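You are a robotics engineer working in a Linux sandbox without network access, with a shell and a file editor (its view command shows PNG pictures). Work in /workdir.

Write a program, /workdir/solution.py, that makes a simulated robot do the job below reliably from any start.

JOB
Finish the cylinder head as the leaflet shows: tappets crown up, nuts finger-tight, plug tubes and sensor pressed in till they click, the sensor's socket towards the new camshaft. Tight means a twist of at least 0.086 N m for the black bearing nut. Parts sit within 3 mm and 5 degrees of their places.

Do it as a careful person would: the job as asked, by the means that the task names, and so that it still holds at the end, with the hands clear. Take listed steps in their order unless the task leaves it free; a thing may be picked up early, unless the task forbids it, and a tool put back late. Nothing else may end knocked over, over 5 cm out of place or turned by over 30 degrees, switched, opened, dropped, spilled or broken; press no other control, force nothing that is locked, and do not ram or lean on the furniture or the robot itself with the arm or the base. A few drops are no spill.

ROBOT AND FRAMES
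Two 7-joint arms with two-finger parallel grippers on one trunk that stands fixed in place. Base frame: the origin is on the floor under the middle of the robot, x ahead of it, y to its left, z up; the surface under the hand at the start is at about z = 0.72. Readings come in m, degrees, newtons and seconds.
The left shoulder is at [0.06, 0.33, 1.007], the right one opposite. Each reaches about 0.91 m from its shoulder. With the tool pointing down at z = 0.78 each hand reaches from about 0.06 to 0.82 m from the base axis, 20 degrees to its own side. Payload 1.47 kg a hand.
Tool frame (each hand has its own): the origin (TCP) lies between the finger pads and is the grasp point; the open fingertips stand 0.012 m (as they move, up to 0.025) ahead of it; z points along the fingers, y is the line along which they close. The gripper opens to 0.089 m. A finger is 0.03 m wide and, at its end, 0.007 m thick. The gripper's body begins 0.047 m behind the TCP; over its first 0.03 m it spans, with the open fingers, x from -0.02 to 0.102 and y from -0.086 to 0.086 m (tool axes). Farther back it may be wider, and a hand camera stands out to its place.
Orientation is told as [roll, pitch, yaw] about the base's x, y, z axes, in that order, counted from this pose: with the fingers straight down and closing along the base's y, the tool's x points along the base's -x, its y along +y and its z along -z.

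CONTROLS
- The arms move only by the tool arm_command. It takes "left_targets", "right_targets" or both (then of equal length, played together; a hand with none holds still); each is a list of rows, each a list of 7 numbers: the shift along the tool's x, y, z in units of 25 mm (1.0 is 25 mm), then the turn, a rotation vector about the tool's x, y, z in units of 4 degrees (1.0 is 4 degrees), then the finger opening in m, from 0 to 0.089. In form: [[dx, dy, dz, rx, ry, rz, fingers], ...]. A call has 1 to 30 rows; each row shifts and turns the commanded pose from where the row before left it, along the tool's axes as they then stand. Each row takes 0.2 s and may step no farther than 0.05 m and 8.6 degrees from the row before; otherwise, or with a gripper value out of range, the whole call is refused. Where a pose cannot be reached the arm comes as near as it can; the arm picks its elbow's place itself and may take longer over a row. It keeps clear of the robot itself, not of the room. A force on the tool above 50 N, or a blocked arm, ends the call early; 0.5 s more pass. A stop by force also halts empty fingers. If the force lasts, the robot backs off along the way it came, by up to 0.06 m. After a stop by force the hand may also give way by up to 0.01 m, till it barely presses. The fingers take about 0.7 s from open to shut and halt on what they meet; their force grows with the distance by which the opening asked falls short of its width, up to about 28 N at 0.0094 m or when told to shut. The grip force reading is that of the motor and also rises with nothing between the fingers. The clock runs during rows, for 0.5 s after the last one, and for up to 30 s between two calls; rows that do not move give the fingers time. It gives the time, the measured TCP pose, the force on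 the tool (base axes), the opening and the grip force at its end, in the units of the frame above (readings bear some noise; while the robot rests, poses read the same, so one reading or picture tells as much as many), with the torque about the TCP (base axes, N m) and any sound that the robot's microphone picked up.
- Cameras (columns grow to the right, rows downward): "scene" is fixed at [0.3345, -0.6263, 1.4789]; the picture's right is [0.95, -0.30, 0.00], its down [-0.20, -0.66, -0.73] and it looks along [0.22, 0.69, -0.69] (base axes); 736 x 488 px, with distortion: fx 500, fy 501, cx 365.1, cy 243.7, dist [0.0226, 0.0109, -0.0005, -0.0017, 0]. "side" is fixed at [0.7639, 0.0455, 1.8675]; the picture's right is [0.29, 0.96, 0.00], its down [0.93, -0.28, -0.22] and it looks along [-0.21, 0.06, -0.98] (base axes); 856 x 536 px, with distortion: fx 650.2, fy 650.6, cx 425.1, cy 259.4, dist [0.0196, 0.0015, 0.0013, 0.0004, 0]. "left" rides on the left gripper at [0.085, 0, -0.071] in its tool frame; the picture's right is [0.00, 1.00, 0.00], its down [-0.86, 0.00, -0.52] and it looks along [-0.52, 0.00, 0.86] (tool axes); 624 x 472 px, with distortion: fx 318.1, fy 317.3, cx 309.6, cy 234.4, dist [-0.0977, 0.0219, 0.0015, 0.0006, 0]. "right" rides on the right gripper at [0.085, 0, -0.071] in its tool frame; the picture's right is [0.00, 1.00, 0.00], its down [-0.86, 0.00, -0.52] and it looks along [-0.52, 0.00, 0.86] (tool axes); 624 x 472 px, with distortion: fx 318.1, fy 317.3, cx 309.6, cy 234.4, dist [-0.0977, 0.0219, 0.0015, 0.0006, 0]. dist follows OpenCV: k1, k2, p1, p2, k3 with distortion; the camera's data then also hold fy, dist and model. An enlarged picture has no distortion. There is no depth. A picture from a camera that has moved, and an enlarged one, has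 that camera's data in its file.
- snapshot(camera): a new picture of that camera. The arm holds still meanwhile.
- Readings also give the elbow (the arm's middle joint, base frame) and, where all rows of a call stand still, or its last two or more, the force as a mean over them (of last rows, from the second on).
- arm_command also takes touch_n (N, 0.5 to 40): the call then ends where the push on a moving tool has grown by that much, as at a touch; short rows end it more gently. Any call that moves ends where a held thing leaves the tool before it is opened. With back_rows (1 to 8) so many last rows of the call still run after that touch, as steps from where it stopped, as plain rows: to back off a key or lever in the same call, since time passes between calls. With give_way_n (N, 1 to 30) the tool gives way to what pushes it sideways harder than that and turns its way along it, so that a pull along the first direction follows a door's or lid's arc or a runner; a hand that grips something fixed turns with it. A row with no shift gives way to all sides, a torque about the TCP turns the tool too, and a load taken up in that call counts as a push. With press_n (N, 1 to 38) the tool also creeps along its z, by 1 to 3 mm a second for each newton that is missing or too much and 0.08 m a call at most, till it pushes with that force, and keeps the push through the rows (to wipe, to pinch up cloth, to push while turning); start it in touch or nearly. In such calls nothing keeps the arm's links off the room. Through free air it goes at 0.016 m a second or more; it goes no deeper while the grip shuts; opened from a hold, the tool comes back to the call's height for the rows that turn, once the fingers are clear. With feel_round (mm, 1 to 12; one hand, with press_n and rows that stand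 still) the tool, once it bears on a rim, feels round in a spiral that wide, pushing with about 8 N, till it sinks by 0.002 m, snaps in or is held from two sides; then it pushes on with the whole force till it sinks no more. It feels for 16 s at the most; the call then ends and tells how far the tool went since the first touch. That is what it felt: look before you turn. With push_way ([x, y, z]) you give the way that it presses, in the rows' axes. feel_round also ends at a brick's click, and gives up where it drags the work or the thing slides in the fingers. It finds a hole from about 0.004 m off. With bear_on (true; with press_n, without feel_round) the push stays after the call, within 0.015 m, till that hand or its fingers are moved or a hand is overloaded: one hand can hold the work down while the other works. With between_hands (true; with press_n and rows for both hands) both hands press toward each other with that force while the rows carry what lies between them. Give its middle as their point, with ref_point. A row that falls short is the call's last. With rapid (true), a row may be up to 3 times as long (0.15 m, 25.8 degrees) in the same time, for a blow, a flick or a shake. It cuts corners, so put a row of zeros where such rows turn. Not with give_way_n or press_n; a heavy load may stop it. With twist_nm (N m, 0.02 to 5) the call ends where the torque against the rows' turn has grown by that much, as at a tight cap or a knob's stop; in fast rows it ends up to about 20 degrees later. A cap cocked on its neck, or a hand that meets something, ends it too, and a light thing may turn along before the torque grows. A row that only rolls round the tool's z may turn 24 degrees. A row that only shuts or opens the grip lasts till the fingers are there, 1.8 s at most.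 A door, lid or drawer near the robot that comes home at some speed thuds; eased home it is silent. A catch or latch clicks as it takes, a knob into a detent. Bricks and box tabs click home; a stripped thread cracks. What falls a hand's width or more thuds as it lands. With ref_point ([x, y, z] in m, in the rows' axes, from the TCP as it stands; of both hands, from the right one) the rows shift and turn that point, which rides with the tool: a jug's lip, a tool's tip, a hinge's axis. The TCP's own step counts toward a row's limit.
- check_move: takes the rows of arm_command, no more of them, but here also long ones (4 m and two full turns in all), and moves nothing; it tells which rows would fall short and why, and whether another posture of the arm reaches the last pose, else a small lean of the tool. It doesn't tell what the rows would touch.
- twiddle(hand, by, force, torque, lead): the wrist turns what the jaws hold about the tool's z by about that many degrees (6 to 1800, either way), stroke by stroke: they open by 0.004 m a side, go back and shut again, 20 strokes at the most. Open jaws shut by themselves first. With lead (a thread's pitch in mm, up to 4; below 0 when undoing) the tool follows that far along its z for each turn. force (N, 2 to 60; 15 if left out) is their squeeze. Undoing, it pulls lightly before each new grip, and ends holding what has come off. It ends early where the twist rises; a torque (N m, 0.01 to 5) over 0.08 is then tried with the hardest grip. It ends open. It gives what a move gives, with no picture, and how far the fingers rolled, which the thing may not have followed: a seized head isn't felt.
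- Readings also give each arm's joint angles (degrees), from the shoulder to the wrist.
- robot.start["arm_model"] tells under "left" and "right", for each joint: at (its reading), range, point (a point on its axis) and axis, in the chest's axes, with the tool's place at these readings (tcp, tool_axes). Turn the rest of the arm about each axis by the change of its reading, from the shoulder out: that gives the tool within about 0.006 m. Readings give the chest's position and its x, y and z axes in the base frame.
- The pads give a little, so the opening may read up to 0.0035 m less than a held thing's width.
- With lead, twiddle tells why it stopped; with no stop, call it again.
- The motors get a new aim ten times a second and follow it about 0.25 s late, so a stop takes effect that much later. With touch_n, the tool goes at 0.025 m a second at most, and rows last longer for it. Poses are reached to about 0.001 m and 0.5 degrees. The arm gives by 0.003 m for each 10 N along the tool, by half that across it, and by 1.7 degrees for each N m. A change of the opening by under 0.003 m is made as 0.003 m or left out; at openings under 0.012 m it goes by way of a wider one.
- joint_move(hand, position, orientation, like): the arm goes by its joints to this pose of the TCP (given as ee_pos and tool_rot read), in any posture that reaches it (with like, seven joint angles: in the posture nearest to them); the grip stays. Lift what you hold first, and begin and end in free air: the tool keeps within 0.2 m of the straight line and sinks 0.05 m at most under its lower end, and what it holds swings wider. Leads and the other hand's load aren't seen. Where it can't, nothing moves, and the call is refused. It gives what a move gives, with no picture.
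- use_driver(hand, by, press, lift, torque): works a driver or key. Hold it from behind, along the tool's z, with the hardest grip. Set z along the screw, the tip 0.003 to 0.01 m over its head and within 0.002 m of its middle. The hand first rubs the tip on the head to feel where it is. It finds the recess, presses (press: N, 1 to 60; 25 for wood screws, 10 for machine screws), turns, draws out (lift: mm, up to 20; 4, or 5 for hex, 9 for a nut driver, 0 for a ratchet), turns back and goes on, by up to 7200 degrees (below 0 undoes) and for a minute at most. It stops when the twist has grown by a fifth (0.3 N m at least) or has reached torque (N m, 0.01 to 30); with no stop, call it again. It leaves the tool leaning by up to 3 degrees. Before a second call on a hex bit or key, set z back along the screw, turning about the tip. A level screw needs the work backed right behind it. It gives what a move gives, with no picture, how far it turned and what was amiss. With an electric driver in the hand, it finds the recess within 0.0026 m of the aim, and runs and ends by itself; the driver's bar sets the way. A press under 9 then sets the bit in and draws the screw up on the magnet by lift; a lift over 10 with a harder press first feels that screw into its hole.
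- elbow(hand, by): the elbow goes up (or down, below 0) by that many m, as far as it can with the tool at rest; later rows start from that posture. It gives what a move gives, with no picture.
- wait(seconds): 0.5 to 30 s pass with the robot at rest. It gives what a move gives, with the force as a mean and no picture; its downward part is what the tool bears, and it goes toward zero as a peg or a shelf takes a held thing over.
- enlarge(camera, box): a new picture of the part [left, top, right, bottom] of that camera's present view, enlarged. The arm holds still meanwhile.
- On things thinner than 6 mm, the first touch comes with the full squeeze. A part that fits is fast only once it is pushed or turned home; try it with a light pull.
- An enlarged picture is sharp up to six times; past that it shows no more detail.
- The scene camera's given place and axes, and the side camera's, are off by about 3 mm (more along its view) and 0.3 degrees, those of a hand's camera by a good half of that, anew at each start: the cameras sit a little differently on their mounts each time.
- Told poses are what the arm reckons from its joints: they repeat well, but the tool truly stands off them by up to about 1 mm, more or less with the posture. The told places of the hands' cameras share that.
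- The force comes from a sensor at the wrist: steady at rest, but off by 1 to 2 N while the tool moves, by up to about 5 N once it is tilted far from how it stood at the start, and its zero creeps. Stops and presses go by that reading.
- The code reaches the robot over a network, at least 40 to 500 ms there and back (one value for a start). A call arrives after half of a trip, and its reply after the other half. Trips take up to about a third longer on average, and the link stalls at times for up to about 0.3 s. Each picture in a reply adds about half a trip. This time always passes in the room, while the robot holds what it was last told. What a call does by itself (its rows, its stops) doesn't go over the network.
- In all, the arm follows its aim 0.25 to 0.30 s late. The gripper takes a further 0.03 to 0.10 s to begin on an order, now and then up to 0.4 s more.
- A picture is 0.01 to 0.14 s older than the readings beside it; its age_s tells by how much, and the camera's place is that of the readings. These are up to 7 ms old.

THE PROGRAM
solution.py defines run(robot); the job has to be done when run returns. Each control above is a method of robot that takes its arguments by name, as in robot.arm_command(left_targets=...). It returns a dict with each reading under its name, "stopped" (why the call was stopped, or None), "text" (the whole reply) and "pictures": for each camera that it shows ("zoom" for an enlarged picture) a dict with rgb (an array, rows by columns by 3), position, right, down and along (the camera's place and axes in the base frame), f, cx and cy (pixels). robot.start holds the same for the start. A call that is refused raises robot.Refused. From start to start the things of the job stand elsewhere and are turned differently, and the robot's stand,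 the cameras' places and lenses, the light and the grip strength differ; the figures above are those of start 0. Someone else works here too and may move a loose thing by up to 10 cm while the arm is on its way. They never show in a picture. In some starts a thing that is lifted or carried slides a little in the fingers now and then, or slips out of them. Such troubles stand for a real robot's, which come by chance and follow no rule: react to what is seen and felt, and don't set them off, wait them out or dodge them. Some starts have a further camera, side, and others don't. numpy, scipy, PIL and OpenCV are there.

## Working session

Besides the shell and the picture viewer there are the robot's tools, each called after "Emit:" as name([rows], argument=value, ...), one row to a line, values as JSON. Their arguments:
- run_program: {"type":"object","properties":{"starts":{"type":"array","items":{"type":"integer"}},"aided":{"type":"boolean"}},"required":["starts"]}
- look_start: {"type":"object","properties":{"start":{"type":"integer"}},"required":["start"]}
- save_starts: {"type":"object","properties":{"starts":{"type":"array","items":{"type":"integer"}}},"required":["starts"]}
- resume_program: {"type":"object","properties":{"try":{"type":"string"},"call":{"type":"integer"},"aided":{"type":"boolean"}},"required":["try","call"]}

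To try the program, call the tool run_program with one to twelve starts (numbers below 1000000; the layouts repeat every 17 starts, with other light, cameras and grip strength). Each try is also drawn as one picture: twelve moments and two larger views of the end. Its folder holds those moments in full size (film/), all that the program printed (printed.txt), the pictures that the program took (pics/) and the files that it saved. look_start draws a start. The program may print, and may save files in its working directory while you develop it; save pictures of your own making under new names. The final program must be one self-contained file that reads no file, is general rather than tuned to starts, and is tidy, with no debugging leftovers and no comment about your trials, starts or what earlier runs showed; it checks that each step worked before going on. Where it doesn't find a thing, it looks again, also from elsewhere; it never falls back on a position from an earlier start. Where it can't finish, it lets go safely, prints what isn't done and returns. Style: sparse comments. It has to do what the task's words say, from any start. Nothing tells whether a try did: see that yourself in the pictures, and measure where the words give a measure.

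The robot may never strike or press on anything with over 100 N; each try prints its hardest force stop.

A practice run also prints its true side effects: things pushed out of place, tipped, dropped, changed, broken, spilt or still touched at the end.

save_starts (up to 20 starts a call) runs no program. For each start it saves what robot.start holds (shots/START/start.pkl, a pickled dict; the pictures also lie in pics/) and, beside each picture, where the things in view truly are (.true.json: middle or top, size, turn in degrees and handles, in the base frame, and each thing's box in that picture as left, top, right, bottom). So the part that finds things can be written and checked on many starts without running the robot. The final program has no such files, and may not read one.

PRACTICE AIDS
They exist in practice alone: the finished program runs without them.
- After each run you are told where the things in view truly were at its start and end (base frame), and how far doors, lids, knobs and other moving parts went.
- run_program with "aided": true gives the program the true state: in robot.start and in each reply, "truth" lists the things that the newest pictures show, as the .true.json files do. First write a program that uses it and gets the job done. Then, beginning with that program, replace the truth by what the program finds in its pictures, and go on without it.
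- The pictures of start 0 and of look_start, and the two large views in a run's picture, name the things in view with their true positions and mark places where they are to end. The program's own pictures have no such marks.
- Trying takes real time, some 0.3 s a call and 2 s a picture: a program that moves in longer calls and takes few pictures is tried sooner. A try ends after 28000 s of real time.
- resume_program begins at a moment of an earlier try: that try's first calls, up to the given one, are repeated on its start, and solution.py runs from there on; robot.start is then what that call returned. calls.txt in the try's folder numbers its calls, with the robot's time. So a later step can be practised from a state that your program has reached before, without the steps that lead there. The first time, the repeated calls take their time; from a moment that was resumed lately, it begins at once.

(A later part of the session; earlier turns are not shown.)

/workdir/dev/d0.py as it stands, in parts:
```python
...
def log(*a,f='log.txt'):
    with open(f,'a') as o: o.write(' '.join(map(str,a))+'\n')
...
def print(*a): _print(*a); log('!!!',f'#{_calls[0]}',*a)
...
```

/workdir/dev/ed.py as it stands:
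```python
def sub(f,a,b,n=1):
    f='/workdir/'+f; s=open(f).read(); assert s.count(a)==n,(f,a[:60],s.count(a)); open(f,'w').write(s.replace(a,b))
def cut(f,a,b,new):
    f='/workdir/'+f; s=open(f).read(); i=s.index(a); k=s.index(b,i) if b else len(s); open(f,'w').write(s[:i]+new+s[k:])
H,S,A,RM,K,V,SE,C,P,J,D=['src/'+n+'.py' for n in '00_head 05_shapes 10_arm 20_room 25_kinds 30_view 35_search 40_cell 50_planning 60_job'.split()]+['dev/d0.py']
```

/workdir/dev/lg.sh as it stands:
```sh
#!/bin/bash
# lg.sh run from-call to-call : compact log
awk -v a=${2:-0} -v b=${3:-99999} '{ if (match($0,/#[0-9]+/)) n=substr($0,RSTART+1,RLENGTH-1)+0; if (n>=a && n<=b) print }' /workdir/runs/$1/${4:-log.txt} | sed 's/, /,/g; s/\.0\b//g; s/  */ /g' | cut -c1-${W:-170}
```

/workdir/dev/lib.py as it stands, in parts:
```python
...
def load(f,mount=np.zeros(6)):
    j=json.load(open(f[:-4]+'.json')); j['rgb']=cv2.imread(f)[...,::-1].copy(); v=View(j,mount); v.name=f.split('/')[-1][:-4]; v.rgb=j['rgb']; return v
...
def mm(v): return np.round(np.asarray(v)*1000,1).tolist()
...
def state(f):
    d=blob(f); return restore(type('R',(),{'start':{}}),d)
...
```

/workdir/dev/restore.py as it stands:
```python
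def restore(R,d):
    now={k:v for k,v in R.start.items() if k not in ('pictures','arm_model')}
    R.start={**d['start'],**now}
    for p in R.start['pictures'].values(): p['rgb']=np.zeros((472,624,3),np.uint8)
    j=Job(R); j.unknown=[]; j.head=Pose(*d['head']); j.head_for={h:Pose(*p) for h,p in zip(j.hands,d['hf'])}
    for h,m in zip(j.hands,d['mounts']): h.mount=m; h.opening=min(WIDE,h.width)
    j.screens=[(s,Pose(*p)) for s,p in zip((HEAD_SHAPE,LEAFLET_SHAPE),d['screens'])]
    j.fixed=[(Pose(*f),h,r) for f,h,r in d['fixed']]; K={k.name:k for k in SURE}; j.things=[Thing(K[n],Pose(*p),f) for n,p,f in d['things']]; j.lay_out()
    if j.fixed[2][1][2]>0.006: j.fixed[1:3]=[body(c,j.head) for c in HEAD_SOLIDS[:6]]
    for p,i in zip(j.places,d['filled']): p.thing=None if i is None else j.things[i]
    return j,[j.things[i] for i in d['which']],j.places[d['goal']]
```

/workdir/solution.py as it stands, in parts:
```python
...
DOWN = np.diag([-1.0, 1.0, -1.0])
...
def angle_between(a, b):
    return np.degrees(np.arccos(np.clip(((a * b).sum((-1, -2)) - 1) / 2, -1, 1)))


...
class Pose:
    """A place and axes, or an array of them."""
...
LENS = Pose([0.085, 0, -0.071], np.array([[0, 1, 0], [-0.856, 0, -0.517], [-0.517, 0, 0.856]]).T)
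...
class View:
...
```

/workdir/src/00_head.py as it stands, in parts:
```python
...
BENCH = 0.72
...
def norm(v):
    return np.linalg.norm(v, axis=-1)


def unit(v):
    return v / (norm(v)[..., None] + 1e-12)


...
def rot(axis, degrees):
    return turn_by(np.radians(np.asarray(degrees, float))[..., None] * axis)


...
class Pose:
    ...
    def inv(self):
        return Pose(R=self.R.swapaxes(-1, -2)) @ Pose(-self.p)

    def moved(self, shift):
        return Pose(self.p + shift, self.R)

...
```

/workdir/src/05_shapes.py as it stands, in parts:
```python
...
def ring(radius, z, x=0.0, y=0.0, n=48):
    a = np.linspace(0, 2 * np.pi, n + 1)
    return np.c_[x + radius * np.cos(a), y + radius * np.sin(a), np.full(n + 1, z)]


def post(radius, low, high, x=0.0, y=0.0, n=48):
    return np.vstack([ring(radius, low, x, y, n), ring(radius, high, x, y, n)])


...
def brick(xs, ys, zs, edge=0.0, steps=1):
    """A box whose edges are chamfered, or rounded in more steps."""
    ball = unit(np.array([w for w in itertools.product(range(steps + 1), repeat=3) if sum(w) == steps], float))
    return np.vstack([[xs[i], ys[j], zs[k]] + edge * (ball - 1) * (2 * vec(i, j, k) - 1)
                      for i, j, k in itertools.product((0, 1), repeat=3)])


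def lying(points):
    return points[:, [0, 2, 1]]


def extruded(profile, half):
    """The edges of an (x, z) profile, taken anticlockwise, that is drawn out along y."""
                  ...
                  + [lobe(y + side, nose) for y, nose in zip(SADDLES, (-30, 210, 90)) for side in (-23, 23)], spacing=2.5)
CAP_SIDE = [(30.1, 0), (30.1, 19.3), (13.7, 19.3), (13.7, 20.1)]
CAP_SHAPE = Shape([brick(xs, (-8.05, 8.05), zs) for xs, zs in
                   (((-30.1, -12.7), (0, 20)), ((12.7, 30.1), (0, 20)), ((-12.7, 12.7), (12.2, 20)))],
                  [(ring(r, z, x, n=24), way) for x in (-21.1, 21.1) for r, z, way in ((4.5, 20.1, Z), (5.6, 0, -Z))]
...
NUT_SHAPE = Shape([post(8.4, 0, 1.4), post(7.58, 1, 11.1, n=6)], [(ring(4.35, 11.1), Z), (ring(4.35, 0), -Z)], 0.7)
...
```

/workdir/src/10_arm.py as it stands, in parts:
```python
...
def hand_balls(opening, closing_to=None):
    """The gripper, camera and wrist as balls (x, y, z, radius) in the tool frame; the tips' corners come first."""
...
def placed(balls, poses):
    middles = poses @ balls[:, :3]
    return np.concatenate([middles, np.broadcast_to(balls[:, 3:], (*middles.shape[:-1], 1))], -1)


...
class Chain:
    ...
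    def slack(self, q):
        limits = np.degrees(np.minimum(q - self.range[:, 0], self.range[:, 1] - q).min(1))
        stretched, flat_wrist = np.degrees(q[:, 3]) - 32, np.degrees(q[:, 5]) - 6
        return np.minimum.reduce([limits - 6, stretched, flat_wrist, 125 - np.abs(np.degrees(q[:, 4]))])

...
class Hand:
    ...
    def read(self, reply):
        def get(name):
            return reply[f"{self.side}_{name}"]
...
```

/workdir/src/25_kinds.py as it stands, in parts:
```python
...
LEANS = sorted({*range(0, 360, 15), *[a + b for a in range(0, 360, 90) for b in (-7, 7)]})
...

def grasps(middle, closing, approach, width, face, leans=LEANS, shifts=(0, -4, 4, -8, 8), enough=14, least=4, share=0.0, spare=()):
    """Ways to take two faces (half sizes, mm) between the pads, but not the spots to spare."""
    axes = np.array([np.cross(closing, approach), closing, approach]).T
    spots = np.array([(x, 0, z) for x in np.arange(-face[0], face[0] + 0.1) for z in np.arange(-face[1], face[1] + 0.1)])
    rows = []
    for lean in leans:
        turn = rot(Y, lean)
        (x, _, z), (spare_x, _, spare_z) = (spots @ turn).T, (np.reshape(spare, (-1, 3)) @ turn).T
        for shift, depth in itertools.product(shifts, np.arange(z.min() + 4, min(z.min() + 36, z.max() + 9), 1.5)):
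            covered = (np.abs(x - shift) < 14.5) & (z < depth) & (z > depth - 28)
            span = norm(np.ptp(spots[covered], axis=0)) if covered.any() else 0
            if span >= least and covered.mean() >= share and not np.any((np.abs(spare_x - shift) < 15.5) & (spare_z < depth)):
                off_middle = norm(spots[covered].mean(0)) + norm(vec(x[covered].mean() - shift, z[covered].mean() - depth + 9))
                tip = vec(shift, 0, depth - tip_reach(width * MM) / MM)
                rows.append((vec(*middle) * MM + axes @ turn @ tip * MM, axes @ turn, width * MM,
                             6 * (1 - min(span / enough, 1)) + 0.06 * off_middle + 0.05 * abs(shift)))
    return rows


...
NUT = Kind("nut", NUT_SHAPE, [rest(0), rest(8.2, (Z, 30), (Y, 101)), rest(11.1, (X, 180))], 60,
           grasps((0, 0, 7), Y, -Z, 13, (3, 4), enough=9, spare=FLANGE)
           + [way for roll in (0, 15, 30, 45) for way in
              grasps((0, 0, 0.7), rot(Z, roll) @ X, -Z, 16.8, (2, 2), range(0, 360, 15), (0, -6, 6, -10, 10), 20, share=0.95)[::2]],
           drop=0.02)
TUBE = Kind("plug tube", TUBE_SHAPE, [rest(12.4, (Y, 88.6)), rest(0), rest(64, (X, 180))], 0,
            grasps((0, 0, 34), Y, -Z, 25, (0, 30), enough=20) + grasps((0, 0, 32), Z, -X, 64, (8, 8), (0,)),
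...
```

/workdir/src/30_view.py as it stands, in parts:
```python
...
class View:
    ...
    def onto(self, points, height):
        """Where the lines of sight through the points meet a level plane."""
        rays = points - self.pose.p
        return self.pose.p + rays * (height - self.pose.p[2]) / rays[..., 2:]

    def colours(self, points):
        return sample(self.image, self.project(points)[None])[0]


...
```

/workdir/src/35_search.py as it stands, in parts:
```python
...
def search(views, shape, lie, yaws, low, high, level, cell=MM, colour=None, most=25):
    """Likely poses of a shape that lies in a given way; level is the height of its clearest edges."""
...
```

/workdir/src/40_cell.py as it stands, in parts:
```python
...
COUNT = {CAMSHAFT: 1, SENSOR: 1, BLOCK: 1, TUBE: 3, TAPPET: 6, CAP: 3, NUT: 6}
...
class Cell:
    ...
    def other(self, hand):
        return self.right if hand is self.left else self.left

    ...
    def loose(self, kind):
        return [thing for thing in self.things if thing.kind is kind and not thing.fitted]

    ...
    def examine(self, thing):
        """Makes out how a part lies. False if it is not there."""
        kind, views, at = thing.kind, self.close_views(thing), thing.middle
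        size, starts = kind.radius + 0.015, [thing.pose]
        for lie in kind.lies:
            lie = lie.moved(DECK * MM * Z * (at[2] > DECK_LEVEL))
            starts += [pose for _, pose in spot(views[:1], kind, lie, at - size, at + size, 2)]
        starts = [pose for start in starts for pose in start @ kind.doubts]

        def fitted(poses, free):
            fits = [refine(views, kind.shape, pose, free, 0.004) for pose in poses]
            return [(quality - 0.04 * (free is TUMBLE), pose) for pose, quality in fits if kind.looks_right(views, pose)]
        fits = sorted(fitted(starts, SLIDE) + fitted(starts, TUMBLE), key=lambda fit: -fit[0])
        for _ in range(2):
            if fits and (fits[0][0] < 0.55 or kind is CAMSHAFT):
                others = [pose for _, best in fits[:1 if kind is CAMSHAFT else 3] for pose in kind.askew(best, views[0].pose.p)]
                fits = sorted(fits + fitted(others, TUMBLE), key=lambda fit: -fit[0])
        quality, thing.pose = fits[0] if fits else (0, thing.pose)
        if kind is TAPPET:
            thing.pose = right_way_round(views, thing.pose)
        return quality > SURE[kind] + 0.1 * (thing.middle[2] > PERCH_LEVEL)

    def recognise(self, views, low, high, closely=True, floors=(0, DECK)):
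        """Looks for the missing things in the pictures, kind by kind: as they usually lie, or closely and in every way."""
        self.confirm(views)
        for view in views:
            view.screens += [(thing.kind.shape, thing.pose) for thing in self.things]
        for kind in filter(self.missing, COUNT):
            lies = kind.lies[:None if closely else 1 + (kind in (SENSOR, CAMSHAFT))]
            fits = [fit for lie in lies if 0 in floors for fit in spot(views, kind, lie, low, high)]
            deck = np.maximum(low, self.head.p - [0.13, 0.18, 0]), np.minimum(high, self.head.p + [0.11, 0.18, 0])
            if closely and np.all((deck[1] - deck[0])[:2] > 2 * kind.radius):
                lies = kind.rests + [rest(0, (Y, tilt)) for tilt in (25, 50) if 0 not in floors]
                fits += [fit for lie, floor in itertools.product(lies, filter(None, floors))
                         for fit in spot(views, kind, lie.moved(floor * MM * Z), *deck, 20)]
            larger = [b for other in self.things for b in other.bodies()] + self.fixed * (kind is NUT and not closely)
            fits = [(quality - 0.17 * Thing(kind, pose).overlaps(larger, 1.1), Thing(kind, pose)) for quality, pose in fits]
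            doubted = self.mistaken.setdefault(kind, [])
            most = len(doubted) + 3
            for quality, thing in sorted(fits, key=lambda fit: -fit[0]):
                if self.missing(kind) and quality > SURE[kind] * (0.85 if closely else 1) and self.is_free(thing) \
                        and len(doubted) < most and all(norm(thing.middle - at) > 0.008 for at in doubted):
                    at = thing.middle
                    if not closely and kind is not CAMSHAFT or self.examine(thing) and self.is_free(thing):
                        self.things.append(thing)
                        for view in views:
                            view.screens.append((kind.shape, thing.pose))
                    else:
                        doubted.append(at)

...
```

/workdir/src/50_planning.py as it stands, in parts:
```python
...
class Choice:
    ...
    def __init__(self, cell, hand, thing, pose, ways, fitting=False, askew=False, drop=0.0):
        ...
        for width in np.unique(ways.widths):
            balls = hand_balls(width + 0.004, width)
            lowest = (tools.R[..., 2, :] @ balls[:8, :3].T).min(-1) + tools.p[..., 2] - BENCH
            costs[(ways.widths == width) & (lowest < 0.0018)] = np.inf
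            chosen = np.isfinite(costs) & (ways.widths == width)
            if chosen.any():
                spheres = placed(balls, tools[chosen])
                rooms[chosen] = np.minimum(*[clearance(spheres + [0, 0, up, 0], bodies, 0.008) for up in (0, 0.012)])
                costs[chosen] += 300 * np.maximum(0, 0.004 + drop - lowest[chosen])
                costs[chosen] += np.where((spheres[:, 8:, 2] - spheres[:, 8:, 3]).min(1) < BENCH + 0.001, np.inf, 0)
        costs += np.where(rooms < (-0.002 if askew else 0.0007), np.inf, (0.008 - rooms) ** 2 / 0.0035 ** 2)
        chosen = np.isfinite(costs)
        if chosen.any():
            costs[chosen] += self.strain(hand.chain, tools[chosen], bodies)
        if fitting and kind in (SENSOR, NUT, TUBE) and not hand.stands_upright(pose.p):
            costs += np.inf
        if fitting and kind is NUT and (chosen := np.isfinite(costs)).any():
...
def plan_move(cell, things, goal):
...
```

```bash
cd /workdir && python3 dev/sum.py 037 | cut -c1-700; for s in 71 72 73 74 75 76; do grep -B3 "did not close well\|met something\|not where it was\|was stopped" runs/037_start$s/log.txt | cut -c1-190; done
```

```text
037_start71 <aft z1.0> 0l 1l 2l 3lf 4l {#220 the fingers did not close well on the tappet.}<pet z1.0> 4l 5l 6rv 6r 7r 8r 9l 10lv 10l {#495 a bearing cap slipped}<cap z-0.99> 10lv 10rv 10r 11r 12r 13r 14l {#756 a nut slipped}<nut z1.0> 14l 15r 16r 17lv {#925 the plug tube is not where it was.}<ube z0.02> 17lv 17l 18lv 18lf 19lv 19lv 19l {END 1180 T2773}
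037_start72 <aft z1.0> 0r 1l 2rf 3l 4l {#217 a tappet slipped}<pet z1.0> 4l 5l 6rv 6rv 6r 7r 8r 9r 10r 11r 12l 13r 14l {#673 a nut slipped}<nut z-0.08> 14r {#697 a nut slipped}<nut z1.0> 14r 15r 16lv 16lV {#847 the fingers met something at the nut.}<nut z-0.08> 16lV<nut z-1.0> 16lV<nut z-0.17> 16lV<nut z-0.18> 16lV<nut z1.0> 16l<#1076 q0.55 [-0.0,0.2,-1.1] [-0.9,-11.5]> 17lv 17l 18lv<ube z1.0> 18l 19lv 19l {END 1281 T2759}
037_start73 <aft z1.0> 0r 1r 2r 3l 4lf 5l 6rv 6rv 6r 7r 8r 9r 10r 11r 12r 13r 14r 15r 16l 17lv 17l 18lv 18l 19lv {#870 the fingers did not close well on the plug tube.}<ube z0.02> 19lv 19r {END 954 T2299}
037_start74 <aft z1.0> 0r 1r 2lf 3l {#159 a tappet slipped} {#160 Looking from elsewhere: the left arm was stopped on its way.}<pet z1.0> 3lf 4l 5l 6rv 6rvf 6r 7rd<aft z0.99> 7r 8r 9r 10r 11l 12r 13r 14r 15r 16l {#765 the fingers met something at the nut.}<nut z1.0> 16l 17lv 17l 18lv {#909 a plug tube slipped}<ube z0.02> 18lv 18l 19lv 19l {END 1056 T2652}
037_start75 <aft z1.0> 0l {#91 a tappet slipped} 1l 2l 3l 4l 5l 6lv 6lv 6r 7r 8rf 9rf 10r 11r 12r 13r 14l 15l 16l 17lv 17l 18lv 18l 19lv 19l {END 973 T2205}
037_start76 <aft z0.99> 0r 1l 2l 3l 4l 5l {#227 the fingers did not close well on the tappet.}<pet z1.0> 5l {#247 a tappet slipped}<pet z-0.0> 5lv {#278 a tappet slipped}<pet z0.0> 5rv 5l 6rv<sor z0.01> 6lv 6rv 6r 7r 8r {#527 a bearing cap slipped}<cap z1.0> 8r 9r 10r 11r 12r 13r 14r 15l {#804 the nut is not where it was.}<nut z1.0> 15l 16r 17lv 17l 18lv 18rv 18l 19lv 19l {END 1153 T2736}
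  #210 sits q=0.76 [0.3, -0.2, -0.1] [-0.8, 0.1, 0.2]
#210 TAPPET 4 left cost 7.8 from [514.8, 570.6, 732.0] grasp [-4.0, 0.0, 42.0] [0.0, 180.0, 0.0]  plan 13s T686
  #215 pick q=0.77 [-0.6, -0.4, 0.0] [0.0, 0.0, 0.9]
!!! #220 Trying again: the fingers did not close well on the tappet.
--
  #919 sits q=0.63 [0.1, -0.3, 0.7] [0.4, 0.2, 42.9]
#919 PLUG TUBE 17 left cost 6.0 from [634.6, 414.7, 733.2] grasp [19.1, 0.0, 45.0] [-0.0, -120.0, -0.0] via plug tube [510.2, 377.7, 720.0] z1.0 drop0 drag0 plan 115s T1995
  #925 pick q=0.20 [-5.0, -2.2, 0.0] [0.0, 0.0, 3.6]
!!! #925 Trying again: the plug tube is not where it was.
  #838 pick q=0.43 [0.9, 0.5, 0.0] [0.0, 0.0, 0.8]
  #838 pick q=0.44 [1.4, 0.9, 0.0] [-0.0, 0.0, 3.1]
  #838 pick q=0.39 [1.1, 0.7, 0.0] [-0.0, -0.0, 3.9]
!!! #847 Trying again: the fingers met something at the nut.
  #855 sits q=0.72 [0.4, 0.2, -0.2] [0.1, -0.4, -0.3]
#855 PLUG TUBE 19 left cost 6.3 from [643.2, 339.1, 733.2] grasp [-19.0, 0.0, 54.2] [0.0, 120.0, 0.0] via plug tube [490.8, 197.7, 720.0] z1.0 drop0 drag0 plan 153s T2082
  #860 pick q=0.37 [0.2, 0.2, 0.0] [-0.0, -0.0, 5.3]
!!! #870 Trying again: the fingers did not close well on the plug tube.
  #157 carry (38, 922.0, 802.0, 907.1)
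!!! #159 Trying again: a tappet slipped out of the fingers.
     #160 joint l   p[466.8, 251.8, 802.6] r[0.0, -0.2, 90.1] F[-0.3, 0.4, 1.0] M[-0.08, -0.03, 0.01] w0.0 e6   the held thing left the tool
!!! #160 Looking from elsewhere: the left arm was stopped on its way.
--
  #761 pick q=0.81 [-1.0, -2.2, 0.0] [0.0, 0.0, 15.0]
  #761 pick q=0.82 [-1.0, -2.2, 0.0] [0.0, 0.0, -24.9]
  #761 pick q=0.82 [-1.0, -2.2, 0.0] [0.0, 0.0, -5.0]
!!! #765 Trying again: the fingers met something at the nut.
  #217 sits q=0.75 [-0.0, -0.4, 0.1] [-0.2, 0.2, 0.1]
#217 TAPPET 5 left cost 12.7 from [808.2, 215.9, 732.0] grasp [11.8, 0.0, 42.2] [-0.0, -173.0, -0.0]  plan 13s T716
  #222 pick q=0.69 [-0.0, 0.3, 0.0] [0.0, 0.0, 7.2]
!!! #227 Trying again: the fingers did not close well on the tappet.
--
  #804 pick q=0.67 [4.3, 2.6, 0.0] [0.0, 0.0, 1.1]
  #804 pick q=0.66 [4.3, 2.6, 0.0] [0.0, 0.0, -38.2]
  #804 pick q=0.54 [4.3, 2.6, 0.0] [0.0, 0.0, 34.6]
!!! #804 Trying again: the nut is not where it was.
```

```bash
cd /workdir && W=130 dev/lg.sh 037_start71 216 220 trace.txt; grep -A3 "#220 Trying" runs/037_start71/log.txt | tail -3| cut -c1-130; W=130 dev/lg.sh 037_start76 224 227 trace.txt;  grep -A3 "#227 Trying" runs/037_start76/log.txt | tail -3| cut -c1-130; W=130 dev/lg.sh 037_start73 866 870 trace.txt;  grep -A2 "#870 Trying" runs/037_start73/log.txt | tail -2| cut -c1-130; W=130 dev/lg.sh 037_start74 762 765 trace.txt; grep -B7 -A2 "#765 Trying" runs/037_start74/log.txt | grep -v "pick q" | cut -c1-130
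```

```text
#216 arm_c l 2 p[515.9,568.2,811.7] r[0.1,0.1,108.2] F[0,0.4,-0.1] M[-0.07,-0.01,0.01] w39.6 e-1 
#217 arm_c l 10 {'touch_n': 4} p[515.6,568.1,761] r[0.2,0.1,108.1] F[0.2,0.5,-0.1] M[-0.07,0.03,0.02] w39.6 e-1 
#218 arm_c l 1 p[515.7,568.2,761.3] r[0.1,0.1,108.1] F[-0.1,0.4,-0.1] M[-0.07,-0.02,0.02] w0 e-1 
#219 arm_c l 1 p[515.7,568.2,761.2] r[0.1,0.1,108.1] F[0.1,0.4,-0.1] M[-0.07,0.01,0.02] w39.9 e-1 
#220 arm_c l 5 p[515.6,568,811.6] r[0.1,0.1,108.1] F[-0.2,0.5,0.1] M[-0.07,-0.02,0.01] w39.9 e-1 
  #222 seen []
  #230 examine tappet True [526.6, 479.4, 732.4] moved [-0.4, -0.3, 0.4] z [0.0, -0.0, 1.0] {-1.0: 0.66, 1.0: 0.64, 0.0: 0.16} 3
  #230 seen [('tappet', [526.6, 479.4, 732.4], 1.0)]
#224 arm_c l 10 {'touch_n': 4} p[796.3,217.7,762] r[0,7.1,165.5] F[-0.3,-0.3,-0.1] M[0.03,-0.05,0.01] w39.6 e-0 
#225 arm_c l 1 p[796.3,217.7,762.2] r[0,7.2,165.5] F[-0.3,-0.3,-0.1] M[0.03,-0.03,0.02] w0 e-0 
#226 arm_c l 1 p[796.3,217.7,762.2] r[0,7.2,165.5] F[-0.2,-0.3,-0.1] M[0.04,-0.04,0.01] w39.9 e-0 
#227 arm_c l 5 p[796.7,217.7,811.7] r[0,7.2,165.5] F[-0.5,-0.5,-0.1] M[0.07,-0.07,0.02] w39.9 e-0 
  #229 seen []
  #237 examine tappet True [780.0, 143.6, 732.8] moved [0.6, 0.5, 0.8] z [0.0, -0.0, 1.0] {1.0: 0.7, 0.0: 0.19, -1.0: 0.72} 3
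  #237 seen [('tappet', [780.0, 143.6, 732.8], 1.0)]
#866 arm_c l 1 p[623.6,350,753] r[0.2,28.5,144.6] F[-1.1,0.1,-0.8] M[-0.07,-0.21,0.04] w37.4 e10 
#867 arm_c l 1 p[623.3,350,752.8] r[-0.3,28.9,143.9] F[-1.1,0.1,-0.8] M[-0.07,-0.21,0.04] w37.4 e11 
#868 arm_c l 1 p[623.3,349.9,752.7] r[-0.2,28.9,143.9] F[-1.1,0.2,-0.9] M[-0.07,-0.22,0.04] w0 e11 
#869 arm_c l 1 p[623.3,349.9,752.7] r[-0.2,28.9,143.9] F[-1.1,0.1,-0.9] M[-0.07,-0.23,0.05] w36.6 e11 
#870 arm_c l 5 p[622.6,350.6,802.3] r[-0.3,28.9,143.9] F[-0.9,-0.1,-0.9] M[-0.05,-0.2,0.05] w36.6 e7 
  #872 seen []
  #880 examine plug tube True [545.2, 335.0, 733.2] moved [0.2, -0.3, 0.0] z [0.98, -0.2, 0.02] {0.0: 0.57, -1.0: 0.09} 3
#762 arm_c l 3 p[380.7,-201.9,802.6] r[0,-15,22.7] F[0.2,0.1,1.3] M[-0.01,0.03,0.03] w18.4 e-0 
#763 arm_c l 10 {'touch_n': 4} p[381,-202.4,791.1] r[0,-15,22.6] F[-0.2,0.2,2] M[0,0.01,0.02] w18.4 e-0 the force on the tool chan
#764 arm_c l 8 {'touch_n': 5} p[380.8,-202.3,791] r[0,-15.1,22.6] F[-0.9,0.1,2.4] M[0.05,0,0.03] w18 e-0 the force on the tool cha
#765 arm_c l 5 p[380.9,-202,841.6] r[-0.1,-15,22.6] F[0.5,-0.2,1.1] M[0.03,0.08,0.04] w18.4 e1 
  #737 thread True -0.5 [-0.8, 0.5, -0.3]
  #750 screwed True 7.1 tips 3.5
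  #754 sits q=0.72 [-0.0, -0.1, 0.7] [0.3, 0.2, 45.1]
#754 NUT 16 left cost 15.7 from [382.5, -199.1, 725.6] grasp [-2.7, 0.0, 32.5] [0.0, 165.0, 0.0]  plan 4s T1761
!!! #765 Trying again: the fingers met something at the nut.
  #779 examine nut True [382.1, -200.5, 726.0] moved [0.1, -0.0, 0.4] z [0.0, 0.0, 1.0] {-1.0: 0.34, 1.0: 0.81, 0.0: 0.26} 3
  #779 seen [('nut', [382.1, -200.5, 726.0], 1.0)]
```

```bash
cd /workdir && W=175 dev/lg.sh 037_start72 805 1076 | grep -v "pick q\|carry\|seen \[\]" | cut -c1-175
```

```text
 #825 grip q=0.68 q0=0.68 max=0.68 tool: [-0.2,-0.2,-0.2] [0,3,0] w16.1
 #832 lower [-0.2,0,0.7] [0,-0.6,-1.3] True
#835 NUT 16 left cost 18.4 from [450.2,-161.9,727.8] grasp [0,21.2,0.7] [69.3,69.3,-69.3] via nut [450.4,-161.9,720] z1 drop0.02 drag0 plan 17s T1718
!!! #847 Trying again: the fingers met something at the nut.
 #861 examine nut True [450.4,-162.3,728.2] moved [0.1,0.6,1] z [0.7,0.71,-0.08] {0: 0.64,1: 0.3,-1: 0.25} 3
 #861 seen [('nut',[450.4,-162.3,728.2],-0.1)]
#861 NUT 16 left cost 21.6 from [450.4,-162.3,728.2] grasp [0,21.2,0.7] [69.3,69.3,-69.3] via nut [450.4,-161.9,720] z1 drop0.02 drag0 plan 28s T1770
 #884 grip q=0.50 q0=0.50 max=0.52 tool: [-0.1,-0.2,-0.1] [-0,2.8,0] w16.1
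 #901 examine nut True [466.3,-153.8,725.8] moved [-0,0.3,0.3] z [-0,0,-1] {-1: 0.73,1: 0.4,0: 0.22} 3
 #901 seen [('nut',[466.3,-153.8,725.8],-1)]
#901 NUT 16 left cost 19.7 from [466.3,-153.8,725.8] grasp [0,14,-18.9] [46.7,46.7,-80.9] via nut [444.9,-161.9,728.2] z-0.2 drop0.02 drag0 plan 30s T1849
 #928 grip q=0.81 q0=0.81 max=0.88 tool: [0.8,-0.3,0.8] [-0,1.1,0] w16.1
 #945 examine nut True [449.2,-161,728.5] moved [0.1,-0,1.3] z [0.99,0,-0.17] {0: 0.6,1: 0.32,-1: 0.22} 3
 #945 seen [('nut',[449.2,-161,728.5],-0.2)]
#945 NUT 16 left cost 19.5 from [449.2,-161,728.5] grasp [0,-21.2,6.7] [-69.3,-69.3,-69.3] via nut [450.4,-161.9,720] z1 drop0.02 drag0 plan 26s T1922
 #971 grip q=0.71 q0=0.71 max=0.72 tool: [-0.1,-0.1,-0.1] [-0,0.1,-0] w16.1
 #988 examine nut True [456.9,-159.8,728.5] moved [0.2,-0,1.4] z [0.9,0.4,-0.18] {0: 0.67,1: 0.3,-1: 0.26,-0.5: 0.26} 3
 #988 seen [('nut',[456.9,-159.8,728.5],-0.2)]
#988 NUT 16 left cost 20 from [456.9,-159.8,728.5] grasp [0,-21.2,6.7] [-69.3,-69.3,-69.3] via nut [450.4,-161.9,720] z1 drop0.02 drag0 plan 55s T2038
 #1014 grip q=0.69 q0=0.69 max=0.69 tool: [0,-0,0] [0,0.5,-0] w16.1
 #1032 examine nut True [442.3,-165.9,726.1] moved [-0.1,-0,0.6] z [0,0.01,1] {-1: 0.36,1: 0.78,0: 0.24,0.5: 0.26} 3
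 #1032 seen [('nut',[442.3,-165.9,726.1],1)]
#1032 NUT 16 left cost 5.4 from [442.3,-165.9,726.1] grasp [0,0,28.6] [0,180,0] plan 4s T2107
 #1053 grip q=0.62 q0=0.62 max=0.62 tool: [-0.1,-0,-0.1] [0,-1,0] w12.7
 #1054 see_deck q=0.75 [0.4,-0.1,0.1] [0,0,-0]
 #1057 lower [0.2,-0.2,8.3] [-0.6,-0.3,-0.7] True
 #1059 thread True -0.5 [-0.5,-2.7,-0.9]
 #1072 screwed True 7.1 tips 2.1
 #1076 sits q=0.55 [-0,0.2,-1.1] [-0.9,-11.5,-15.7]
```

```bash
cd /workdir/dev && cat > e_.py <<'EOF'
from ed import *
cut(K,'''           + [way for roll in (0, 15, 30, 45) for way in''','''TUBE = ''',
'''           + [way for roll in (0, 15, 30, 45) for way in
              grasps((0, 0, 0.7), rot(Z, roll) @ X, -Z, 16.8, (2, 2), [a for a in LEANS if not roll or 59 < a % 180 < 121],
                     (0, -6, 6, -10, 10), 20, share=0.95)[::2]], drop=0.02)
''')
EOF
python3 e_.py; cat > a.py <<'EOF'
from lib import *
import glob
print(len(NUT.grasps.rows))
for f in ['037_start72/state16_0861','037_start72/state16_0945','037_start72/state16_0901','035_start54/state16_1145']:
    j,th,goal=state(f'../runs/{f}.pkl'); t0=time.time()
    m=plan_move(j,[t for t in j.loose(NUT)],goal)
    pose=m.place.pose@m.place_turn; a,b=m.thing.pose@m.pick_turn@m.grasp,pose@m.grasp
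    balls=placed(hand_balls(m.place_opening,m.width),b); drop=BENCH+0.0015-(balls[:,2]-balls[:,3]).min()
    L=lambda p:round(np.degrees(np.arccos(min(1,-p.R[2,2]))))
    print(f[-10:],round(m.cost,1),m.hand.side,'lean',L(a),L(b),'tilt',round(np.degrees(np.arccos(pose.R[2,2]))),'fall',round(((pose@np.vstack(NUT_SHAPE.solids))[:,2].min()+drop-BENCH)*1000,1),mm(m.grasp.inv@(0.0007*Z)),f'{time.time()-t0:.0f}s')
EOF
python3 a.py
```

```text
1215
ate16_0861 19.8 left lean 8 50 tilt 40 fall 13.7 [0.0, 0.0, 21.2] 17s
ate16_0945 17.7 left lean 3 57 tilt 40 fall 2.4 [-10.0, 0.0, 19.9] 15s
ate16_0901 17.5 left lean 60 19 tilt 101 fall 3.8 [-10.0, 0.0, 21.9] 19s
ate16_1145 20.9 right lean 8 57 tilt 40 fall 2.4 [-10.0, -0.0, 19.9] 19s
```

```bash
cd /workdir/dev && cat > e_.py <<'EOF'
from ed import *
sub(K,'''20, share=0.95)[::2]], drop=0.02)''','''20, share=0.95, past=3.5)], drop=0.02)''')
sub(K,'''def grasps(middle, closing, approach, width, face, leans=LEANS, shifts=(0, -4, 4, -8, 8), enough=14, least=4, share=0.0, spare=()):''',
'''def grasps(middle, closing, approach, width, face, leans=LEANS, shifts=(0, -4, 4, -8, 8), enough=14, least=4,
           share=0.0, past=9, spare=()):''')
sub(K,'''z.max() + 9), 1.5)''','''z.max() + past), 1.5)''')
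sub(P,'''300 * np.maximum(0, 0.004 + drop - lowest[chosen])''','''(500 if drop else 300) * np.maximum(0, 0.004 + drop - lowest[chosen])''')
EOF
python3 e_.py; python3 a.py
```

```text
980
ate16_0861 20.5 left lean 7 57 tilt 40 fall 1.5 [-10.0, 0.0, 21.4] 16s
ate16_0945 18.8 left lean 3 57 tilt 40 fall 1.5 [-10.0, 0.0, 21.4] 17s
ate16_0901 18.8 left lean 60 19 tilt 101 fall 3.8 [-10.0, 0.0, 21.9] 21s
ate16_1145 21.9 right lean 8 57 tilt 40 fall 1.5 [-10.0, -0.0, 21.4] 12s
```

```bash
cd /workdir && cat > /tmp/sl.py <<'EOF'
import re,glob
import numpy as np
rows=[]
for R in sorted(glob.glob('runs/03[1-37]_*')):
    try: L=open(R+'/log.txt').read().split('\n'); T={int(m[1]):l for l in open(R+'/trace.txt') if (m:=re.match(r'\s*#(\d+)',l))}
    except Exception as e: continue
    h=[float(x) for x in re.findall(r'\[([-\d., ]+)\]',L[0])[-1].split(',')] if L[0].startswith(('left','right')) else None
    if h is None:
        h=[[float(x) for x in re.findall(r'\[([-\d., ]+)\]',l)[-1].split(',')] for l in L if l.startswith(('left ','right '))][:1]
        h=h[0] if h else [0,0,0]
    for l in L:
        m=re.match(r'!!! #(\d+) Trying again: a (.*) slipped',l)
        if m and int(m[1]) in T:
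            p=[float(x) for x in re.search(r'p\[([^\]]*)\]',T[int(m[1])])[1].split(',')]
            over=-115<p[0]-h[0]<95 and abs(p[1]-h[1])<155
            rows.append((m[2][-4:],round(p[2]-720),'H' if over else ''))
print(len(rows)); print(' '.join(f'{a}{b}{c}' for a,b,c in sorted(rows)))
EOF
python3 /tmp/sl.py; ls -d runs/03[1-37]_* | wc -l
```

```text
20
 cap63  cap66  cap152 haft83 haft84 haft214 nsor67 nut69 nut84 nut143 nut174 ppet73 ppet80 ppet82 ppet83 ppet140H ppet152 ppet164 tube71 tube102
20
```

```bash
cd /workdir && sed -n 1,19p src/00_head.py; sed -n 60,96p src/10_arm.py | sed -n '1,/^class Hand/p' | cut -c1-150; sed -n '1,/^def adjust/p' src/30_view.py | cut -c1-160; cat dev/build.sh; dev/build.sh; awk 'length>130' solution.py | wc -l; awk 'length>120' solution.py | wc -l; python3 -m pyflakes solution.py 2>&1 | head; grep -n "#" solution.py | grep -v -- "-------"
```

```text
"""Finishes the inlet side of the cylinder head: tappets, sensor, camshaft, caps, nuts, plug tubes."""
import contextlib
import copy
import itertools

import cv2
import numpy as np
from scipy.spatial import ConvexHull
from scipy.spatial.transform import Rotation

BENCH = 0.72
MM = 0.001
X, Y, Z = np.eye(3)
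DOWN = np.diag([-1.0, 1.0, -1.0])
WIDE = 0.089


class Trouble(Exception):
    """A step did not work out."""
            R = R @ (np.eye(3) + np.sin(a) * K + (1 - np.cos(a)) * (K @ K))
            t = points[-1] - R @ point
        return R @ self.tool.p + t, R @ self.tool.R, np.stack(points, 1), np.stack(axes, 1)

    def solve(self, poses, q=None):
        """Joint angles for the poses, elbow up or like q, and the degrees that are left to the nearest limit."""
        p, R = poses.p, poses.R
        if q is None:
            bearing = np.arctan2(p[:, 1] - self.shoulder[1], p[:, 0] - self.shoulder[0])
            roll = bearing - np.arctan2(-R[:, 0, 1], R[:, 1, 1]) + np.pi
            q = np.tile([0, 0.2, 0, 1.8, 0, 1.2, 0], (len(p), 1))
            q[:, 0], q[:, 6] = self.sign * bearing, self.sign * roll
        q, free = np.array(q, float), [0, 1, 3, 4, 5, 6]
        for _ in range(18):
            tip, axes_now, points, axes = self.forward(q)
            miss = np.c_[p - tip, 0.3 * rotvec(R @ axes_now.transpose(0, 2, 1))]
            J = np.concatenate([np.cross(axes, tip[:, None] - points), 0.3 * axes], 2)[:, free]
            step = np.linalg.solve(J @ J.transpose(0, 2, 1) + 2e-4 * np.eye(6), J @ miss[..., None])[..., 0]
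            q[:, free] += step * np.minimum(1, 0.5 / (np.abs(step).max(1, keepdims=True) + 1e-9))
            q[:, 3] = np.maximum(q[:, 3], 0.45)
        q[:, 6] = (q[:, 6] + np.pi) % (2 * np.pi) - np.pi
        off_base = (norm((points[:, 5] - self.shoulder)[:, :2]) - 0.15) / 0.003
        return q, np.where(norm(miss) < 1e-3, np.minimum(self.slack(q), off_base), -99.0)

    def slack(self, q):
        limits = np.degrees(np.minimum(q - self.range[:, 0], self.range[:, 1] - q).min(1))
        stretched, flat_wrist = np.degrees(q[:, 3]) - 32, np.degrees(q[:, 5]) - 6
        return np.minimum.reduce([limits - 6, stretched, flat_wrist, 125 - np.abs(np.degrees(q[:, 4]))])

    def balls(self, q):
        """The upper arm, forearm and wrist as balls."""
        points, axes = [a.swapaxes(0, 1) for a in self.forward(q)[2:]]
        shoulder, elbow, wrist = points[1], points[3], points[5]
        bend = wrist + axes[4] * ((elbow - wrist) * axes[4]).sum(1, keepdims=True)
        middles = [(shoulder + elbow) / 2, (bend + 2 * wrist) / 3, wrist]
        middles += [at + side * axes[3] for at in (elbow, bend, (2 * bend + wrist) / 3) for side in (-0.052, 0.052)]
        return np.concatenate([np.stack(middles, 1), np.full((len(q), len(middles), 1), 0.075)], 2)


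# ---------------------------------------------------------------- cameras

LENS = Pose([0.085, 0, -0.071], np.array([[0, 1, 0], [-0.856, 0, -0.517], [-0.517, 0, 0.856]]).T)
SIGHT = rot(Y, -17) @ Z


def freedoms(shifts, turns, axes=np.eye(3)):
    """The ways in which a pose may be off, and roughly how far (mm, degrees)."""
    rows = np.diag(np.r_[np.multiply(shifts, MM), np.radians(turns)]) @ np.kron(np.eye(2), axes.T)
    return rows[norm(rows) > 0]


SLIDE, TUMBLE = freedoms((5, 5, 0), (0, 0, 12)), freedoms((5, 5, 5), (12, 12, 12))


def sample(image, uv):
    uv = uv.astype(np.float32)
    return cv2.remap(image, uv[..., 0], uv[..., 1], cv2.INTER_LINEAR, borderMode=cv2.BORDER_REPLICATE)


class View:
    def __init__(self, picture, mount=np.zeros(6), screens=()):
        u, _, vt = np.linalg.svd(np.array([picture["right"], picture["down"], picture["along"]]).T)
        self.told = Pose(picture["position"], u @ vt)
        self.pose = self.told @ Pose().varied(mount)
        self.focal = vec(picture["f"], picture.get("fy", picture["f"]))
        self.centre = vec(picture["cx"], picture["cy"]) - 0.5
        self.bend = picture.get("dist", np.zeros(5))
        self.image = cv2.GaussianBlur(picture["rgb"].astype(np.float32), (0, 0), 0.7)
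        self.size = vec(*self.image.shape[1::-1])
        self.screens = list(screens)

    def project(self, points, pose=None):
        q = (pose or self.pose).inv @ points
        xy = q[..., :2] / np.maximum(q[..., 2:], 1e-3)
        r2 = np.minimum((xy ** 2).sum(-1, keepdims=True), 4)
        return xy * (1 + self.bend[0] * r2 + self.bend[1] * r2 ** 2) * self.focal + self.centre

    def shows(self, points, border=2):
        uv = self.project(points)
        return np.all((uv > border) & (uv < self.size - 1 - border), axis=-1)

    def onto(self, points, height):
        """Where the lines of sight through the points meet a level plane."""
        rays = points - self.pose.p
        return self.pose.p + rays * (height - self.pose.p[2]) / rays[..., 2:]

    def colours(self, points):
        return sample(self.image, self.project(points)[None])[0]


class Edges:
    """The picture's edges near an outline: for each point, their offsets along its normal and their strengths."""

    def __init__(self, view, shape, pose, reach):
        points, tangents = shape.outline(pose, view.pose.p, view.screens)
        shown = view.shows(pose @ points, 4)
        self.view, self.points = view, points[shown]
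        self.share = shown.sum() / max(1, len(shape.outline(pose, view.pose.p)[0]))
        self.uv = view.project(pose @ self.points)
        self.scale = view.focal[0] / norm(pose.p - view.pose.p)
        along = unit(view.project(pose @ (self.points + 1e-4 * tangents[shown])) - self.uv)
        self.normals = along[:, ::-1] * [1, -1]
        steps = np.arange(-np.ceil(reach * self.scale) - 4, np.ceil(reach * self.scale) + 5)
        self.offsets, self.strengths = np.zeros((2, len(self.uv), len(steps) - 4))
        if len(self.uv):
            line = self.uv[:, None] + steps[:, None] * self.normals[:, None]
            wide = np.clip(0.0004 * self.scale, 1, 3)
            tones = np.array([sample(view.image, line + k * wide * along[:, None]) for k in (-1, -0.5, 0, 0.5, 1)])
            mean = tones.mean(0)
            across = norm(mean[:, 2:] - mean[:, :-2])
            aslant = norm(tones[4] - tones[0])[:, 1:-1] / wide
            contrast = (np.maximum(across - aslant - 1.5, 0) / (norm(mean[:, 1:-1]) + 25))[:, 1:-1]
            before, peak, after = across[:, :-2], across[:, 1:-1], across[:, 2:]
            self.offsets = steps[2:-2] + 0.5 * (after - before) / np.maximum(2 * peak - before - after, 1e-3)
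            self.strengths = ((peak > before) & (peak >= after)) * contrast ** 2 / (contrast ** 2 + 0.05 ** 2)

    def shift(self, pose, camera):
        return ((self.view.project(pose @ self.points, camera) - self.uv) * self.normals).sum(1)

    def pull(self, shift, blur):
        """Each point's way to the edges within the blur (in pixels), and how much it counts."""
        ways = self.offsets - shift[:, None]
        weights = self.strengths * np.exp(-0.5 * (ways / blur) ** 2)
        total = weights.sum(1)
        return (weights * ways).sum(1) / (total + 1e-9), total / (total + 0.3), weights.max(1)


def adjust(views, shape, model, count, reach, whole=True):
#!/bin/bash
cd /workdir; cat src/*.py "$@" > solution.py
6
60
python3.13: No module named pyflakes
322:        self.drift = np.zeros(3)  # from the last picture's frame to the arm's own reckoning
627:    enough = max(0, down) + 4  # short of the nose, the pads roll the shaft
995:        balls = self.kind.balls[[0, -1]] if self.kind is CAP else self.kind.balls  # a cap's arch may straddle a shaft
1310:        if drop and pose.R[2, 2] > 0.99:  # a part that is let go a little tilted falls upright
1615:        if kind is NUT:  # too small for one picture to tell its distance
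```

```bash
cd /workdir && cat > dev/unused.py <<'EOF'
import ast,collections
src=open('/workdir/solution.py').read(); t=ast.parse(src)
loads=collections.Counter(); defs=set()
for n in ast.walk(t):
    if isinstance(n,ast.Name): (loads.update([n.id]) if isinstance(n.ctx,ast.Load) else defs.add(n.id))
    elif isinstance(n,ast.Attribute): (loads.update([n.attr]) if isinstance(n.ctx,ast.Load) else defs.add(n.attr))
    elif isinstance(n,(ast.FunctionDef,ast.ClassDef)): defs.add(n.name)
print('unused:',sorted(d for d in defs if not loads[d] and not d.startswith('_')))
for f in ast.walk(t):
    if isinstance(f,ast.FunctionDef):
        st={n.id for n in ast.walk(f) if isinstance(n,ast.Name) and isinstance(n.ctx,ast.Store)}|{a.arg for a in f.args.args}
        ld={n.id for n in ast.walk(f) if isinstance(n,ast.Name) and isinstance(n.ctx,ast.Load)}
        if u:=st-ld-{'_','self'}: print(f.name,u)
EOF
python3 dev/unused.py; cd dev; python3 - <<'EOF'
from lib import *
for s in range(0,17,2):
    d=pickle.load(open(f'../shots/{s}/start.pkl','rb')); out=[]
    for side in('left','right'):
        turn=Rotation.from_euler("xyz",d[f"{side}_tool_rot"],degrees=True).as_matrix()
        p=Pose(d[f'{side}_ee_pos'],turn@DOWN); L=p.inv@View(d['pictures'][side]).told
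        out+=[mm(L.p-LENS.p),round(float(angle_between(L.R,LENS.R)),2)]
    print(s,out,d['chest position'])
EOF
```

```text
unused: ['moment', 'onto', 'run']
0 [[-1.0, 0.6, 0.0], 0.0, [-0.2, -0.6, -0.2], 0.0] [-0.0002, -0.0001, 1.007]
2 [[0.8, -0.7, -0.1], 0.0, [0.3, 0.1, -0.0], 0.0] [0.0001, -0.0001, 1.007]
4 [[0.7, -1.2, 0.1], 0.0, [0.5, 0.4, 0.0], 0.0] [-0.0002, 0.0, 1.0068]
6 [[0.8, -1.1, -0.1], 0.0, [0.4, 0.2, -0.3], 0.0] [0.0002, 0.0, 1.0071]
8 [[0.2, -0.8, -0.1], 0.0, [0.2, 0.2, -0.0], 0.0] [-0.0, 0.0, 1.0068]
10 [[1.0, -1.3, 0.1], 0.0, [0.5, 0.3, -0.5], 0.0] [0.0, -0.0, 1.007]
12 [[0.2, -1.5, -0.2], 0.0, [0.6, 0.2, -0.1], 0.0] [0.0001, -0.0002, 1.007]
14 [[0.4, -0.9, 0.1], 0.0, [0.2, 0.3, 0.0], 0.0] [0.0002, 0.0001, 1.007]
16 [[-1.5, 0.2, -0.2], 0.0, [0.0, -0.5, -0.3], 0.0] [0.0001, -0.0001, 1.0069]
```

```bash
cd /workdir && grep -n "\.force\b\|\.moment\b\|\.onto\b" src/*.py dev/d0.py dev/restore.py | cut -c1-150; awk 'length>130 {print FILENAME":"FNR": "$0}' src/*.py
```

```text
src/10_arm.py:117:        self.force, self.moment = np.array(get("ft_force")), np.array(get("moment"))
dev/d0.py:56:wrap(Job,'lower',lambda r,b,j,h,tool,*a:log(f'  #{_calls[0]} lower',mm(h.pose.p-tool.p),h.force.tolist(),bool(h.stopped)))
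dev/d0.py:57:wrap(Job,'press_home',lambda r,b,j,h,*a:log(f'  #{_calls[0]} pressed',mm(h.pose.p[2]),h.force.tolist()))
dev/d0.py:59:wrap(Job,'start_thread',lambda r,b,j,h,g:log(f'  #{_calls[0]} thread',r,mm(h.pose.p[2]-b),h.force.tolist()),lambda j,h,g:h.pose.p[2])
src/05_shapes.py:108: SENSOR_SHAPE = Shape([brick((-11.9, 11.9), (-10.9, 10.9), (0, 15.3), 2.4, 3), brick((-26.4, -10), (-6.9, 6.9), (3.1, 12.8), 1.3, 3),
src/05_shapes.py:119:                   edges=extruded([*(ring(12.7, 0, n=32)[16::-1, :2] * [1, 0.96]), *CAP_SIDE, *(vec(-1, 1) * CAP_SIDE[::-1])], 8.05))
src/20_room.py:74:     return list(path) if smooth and left.min() > min(0, slack.min()) - 4 and keeps_clear(hand, path, q, ends, bodies).all() else None
src/25_kinds.py:123:         return [*Pose(middle - turns @ self.middle, turns), *pose.moved(np.outer((-0.008, 0.006, 0.013, 0.022), unit(eye - middle)))]
src/40_cell.py:11: EXHAUST_CAM = [lying(post(*size, 54, 95, 16)) for size in ((12, -140, 160), (27, 157, 166), *[(20, y - 6, y + 6) for _, y in BORES])]
src/60_job.py:72:                 quality -= min(0.12, 6 * norm(other @ kind.middle - guess @ kind.middle) + 0.003 * angle_between(other.R, guess.R))
```

```bash
cd /workdir/dev && cat > e_.py <<'EOF'
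from ed import *
sub(A,'''        self.force, self.moment = np.array(get("ft_force")), np.array(get("moment"))
''','')
cut(V,'''    def onto(''','''    def colours(''','')
sub(D,'h.force.tolist()','_F[h.side]',3)
sub(S,'''(0, 15.3), 2.4, 3), brick((-26.4, -10), (-6.9, 6.9), (3.1, 12.8), 1.3, 3),
''','''(0, 15.3), 2.4, 3),
                      brick((-26.4, -10), (-6.9, 6.9), (3.1, 12.8), 1.3, 3),
''')
sub(S,'''CAP_SIDE = [(30.1, 0), (30.1, 19.3), (13.7, 19.3), (13.7, 20.1)]
''','''CAP_SIDE = [(30.1, 0), (30.1, 19.3), (13.7, 19.3), (13.7, 20.1)]
CAP_ARCH = ring(12.7, 0, n=32)[16::-1, :2] * [1, 0.96]
''')
sub(S,'''extruded([*(ring(12.7, 0, n=32)[16::-1, :2] * [1, 0.96]), *CAP_SIDE''','''extruded([*CAP_ARCH, *CAP_SIDE''')
sub(RM,'''    return list(path) if smooth and left.min() > min(0, slack.min()) - 4 and keeps_clear''',
'''    reached = left.min() > min(0, slack.min()) - 4
    return list(path) if smooth and reached and keeps_clear''')
sub(K,'''        return [*Pose(middle - turns @ self.middle, turns), *pose.moved(np.outer((-0.008, 0.006, 0.013, 0.022), unit(eye - middle)))]''',
'''        nearer = np.outer((-0.008, 0.006, 0.013, 0.022), unit(eye - middle))
        return [*Pose(middle - turns @ self.middle, turns), *pose.moved(nearer)]''')
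sub(C,'''EXHAUST_CAM = [lying(post(*size, 54, 95, 16)) for size''','''EXHAUST_CAM = [lying(post(*size, 54, 95, 16))
               for size''')
sub(J,'''                quality -= min(0.12, 6 * norm(other @ kind.middle - guess @ kind.middle) + 0.003 * angle_between(other.R, guess.R))''',
'''                moved = norm(other @ kind.middle - guess @ kind.middle) + 0.0005 * angle_between(other.R, guess.R)
                quality -= min(0.12, 6 * moved)''')
sub(C,'''        size, starts = kind.radius + 0.015, [thing.pose]
''','''        if not views:
            return False
        size, starts = kind.radius + 0.015, [thing.pose]
''')
sub(C,'''        for kind in filter(self.missing, COUNT):''','''        for kind in filter(self.missing, COUNT if views else ()):''')
EOF
python3 e_.py; grep -n "^class Spy" -B8 -A14 d0.py | cut -c1-170
```

```text
11-_print=print
12-def print(*a): _print(*a); log('!!!',f'#{_calls[0]}',*a)
13-def shot(v,items,tag,gain=1.5,pre='o'):
14-    im=np.ascontiguousarray(np.clip(255*(v.image[...,::-1]/255.)**(1/gain),0,255).astype(np.uint8))
15-    for sh,pose in items:
16-        for u in v.project(pose@sh.outline(pose,v.pose.p,v.screens)[0]):
17-            if np.all(np.abs(u)<5000): cv2.circle(im,tuple(np.round(u*16).astype(int).tolist()),12,(0,255,0),-1,cv2.LINE_AA,4)
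18-    cv2.putText(im,f'#{_calls[0]} {tag}',(2,18),0,0.65,(255,255,0),2); cv2.imwrite(f'{pre}{_calls[0]:04d}.jpg',im)
19:class Spy:
20-    def __init__(s,r): s.r=r; s.start=r.start; s.Refused=r.Refused
21-    def __getattr__(s,name):
22-        def call(**k):
23-            try: r=getattr(s.r,name)(**k)
24-            except s.Refused as e: log('REFUSED',name,str(e)[:200]); raise
25-            _calls[0]+=1
26-            side=k.get('hand') or k.get('camera') or ('left' if 'left_targets' in k else 'right'); rows=k.get(side+'_targets')
27-            opts={a:b for a,b in k.items() if a not in ('hand','camera','like','position','orientation','box','push_way') and 'targets' not in a}
28-            if name=='enlarge': pass
29-            else:
30-                t=f"#{_calls[0]} {name[:5]} {side[0]} {len(rows) if rows else ''} {opts or ''} p{mm(r[side+'_ee_pos'])} r{r[side+'_tool_rot']} F{r[side+'_ft_force']} M
31-                log(t,f='trace.txt')
32-                if 'feel_round' in k or name=='twiddle': log(f'#{_calls[0]}',r['text'].replace('\n',' | '),f='texts.txt')
33-                if r.get('heard') or 'feel_round' in k or (r['stopped'] and 'touch_n' not in k and 'the twist' not in r['stopped']): log('    ',t)
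```

```bash
cd /workdir/dev && cat > e_.py <<'EOF'
from ed import *
sub(D,'''                log(t,f='trace.txt')
''','''                log(t,f='trace.txt'); _F[side]=r[side+'_ft_force']
''')
sub(D,'''class Spy:''','''_F={}
class Spy:''')
EOF
python3 e_.py; cd ..; dev/build.sh dev/d0.py; python3 -c "import solution" && echo ok; cp -r src dev/src_1320
```

```text
ok
```

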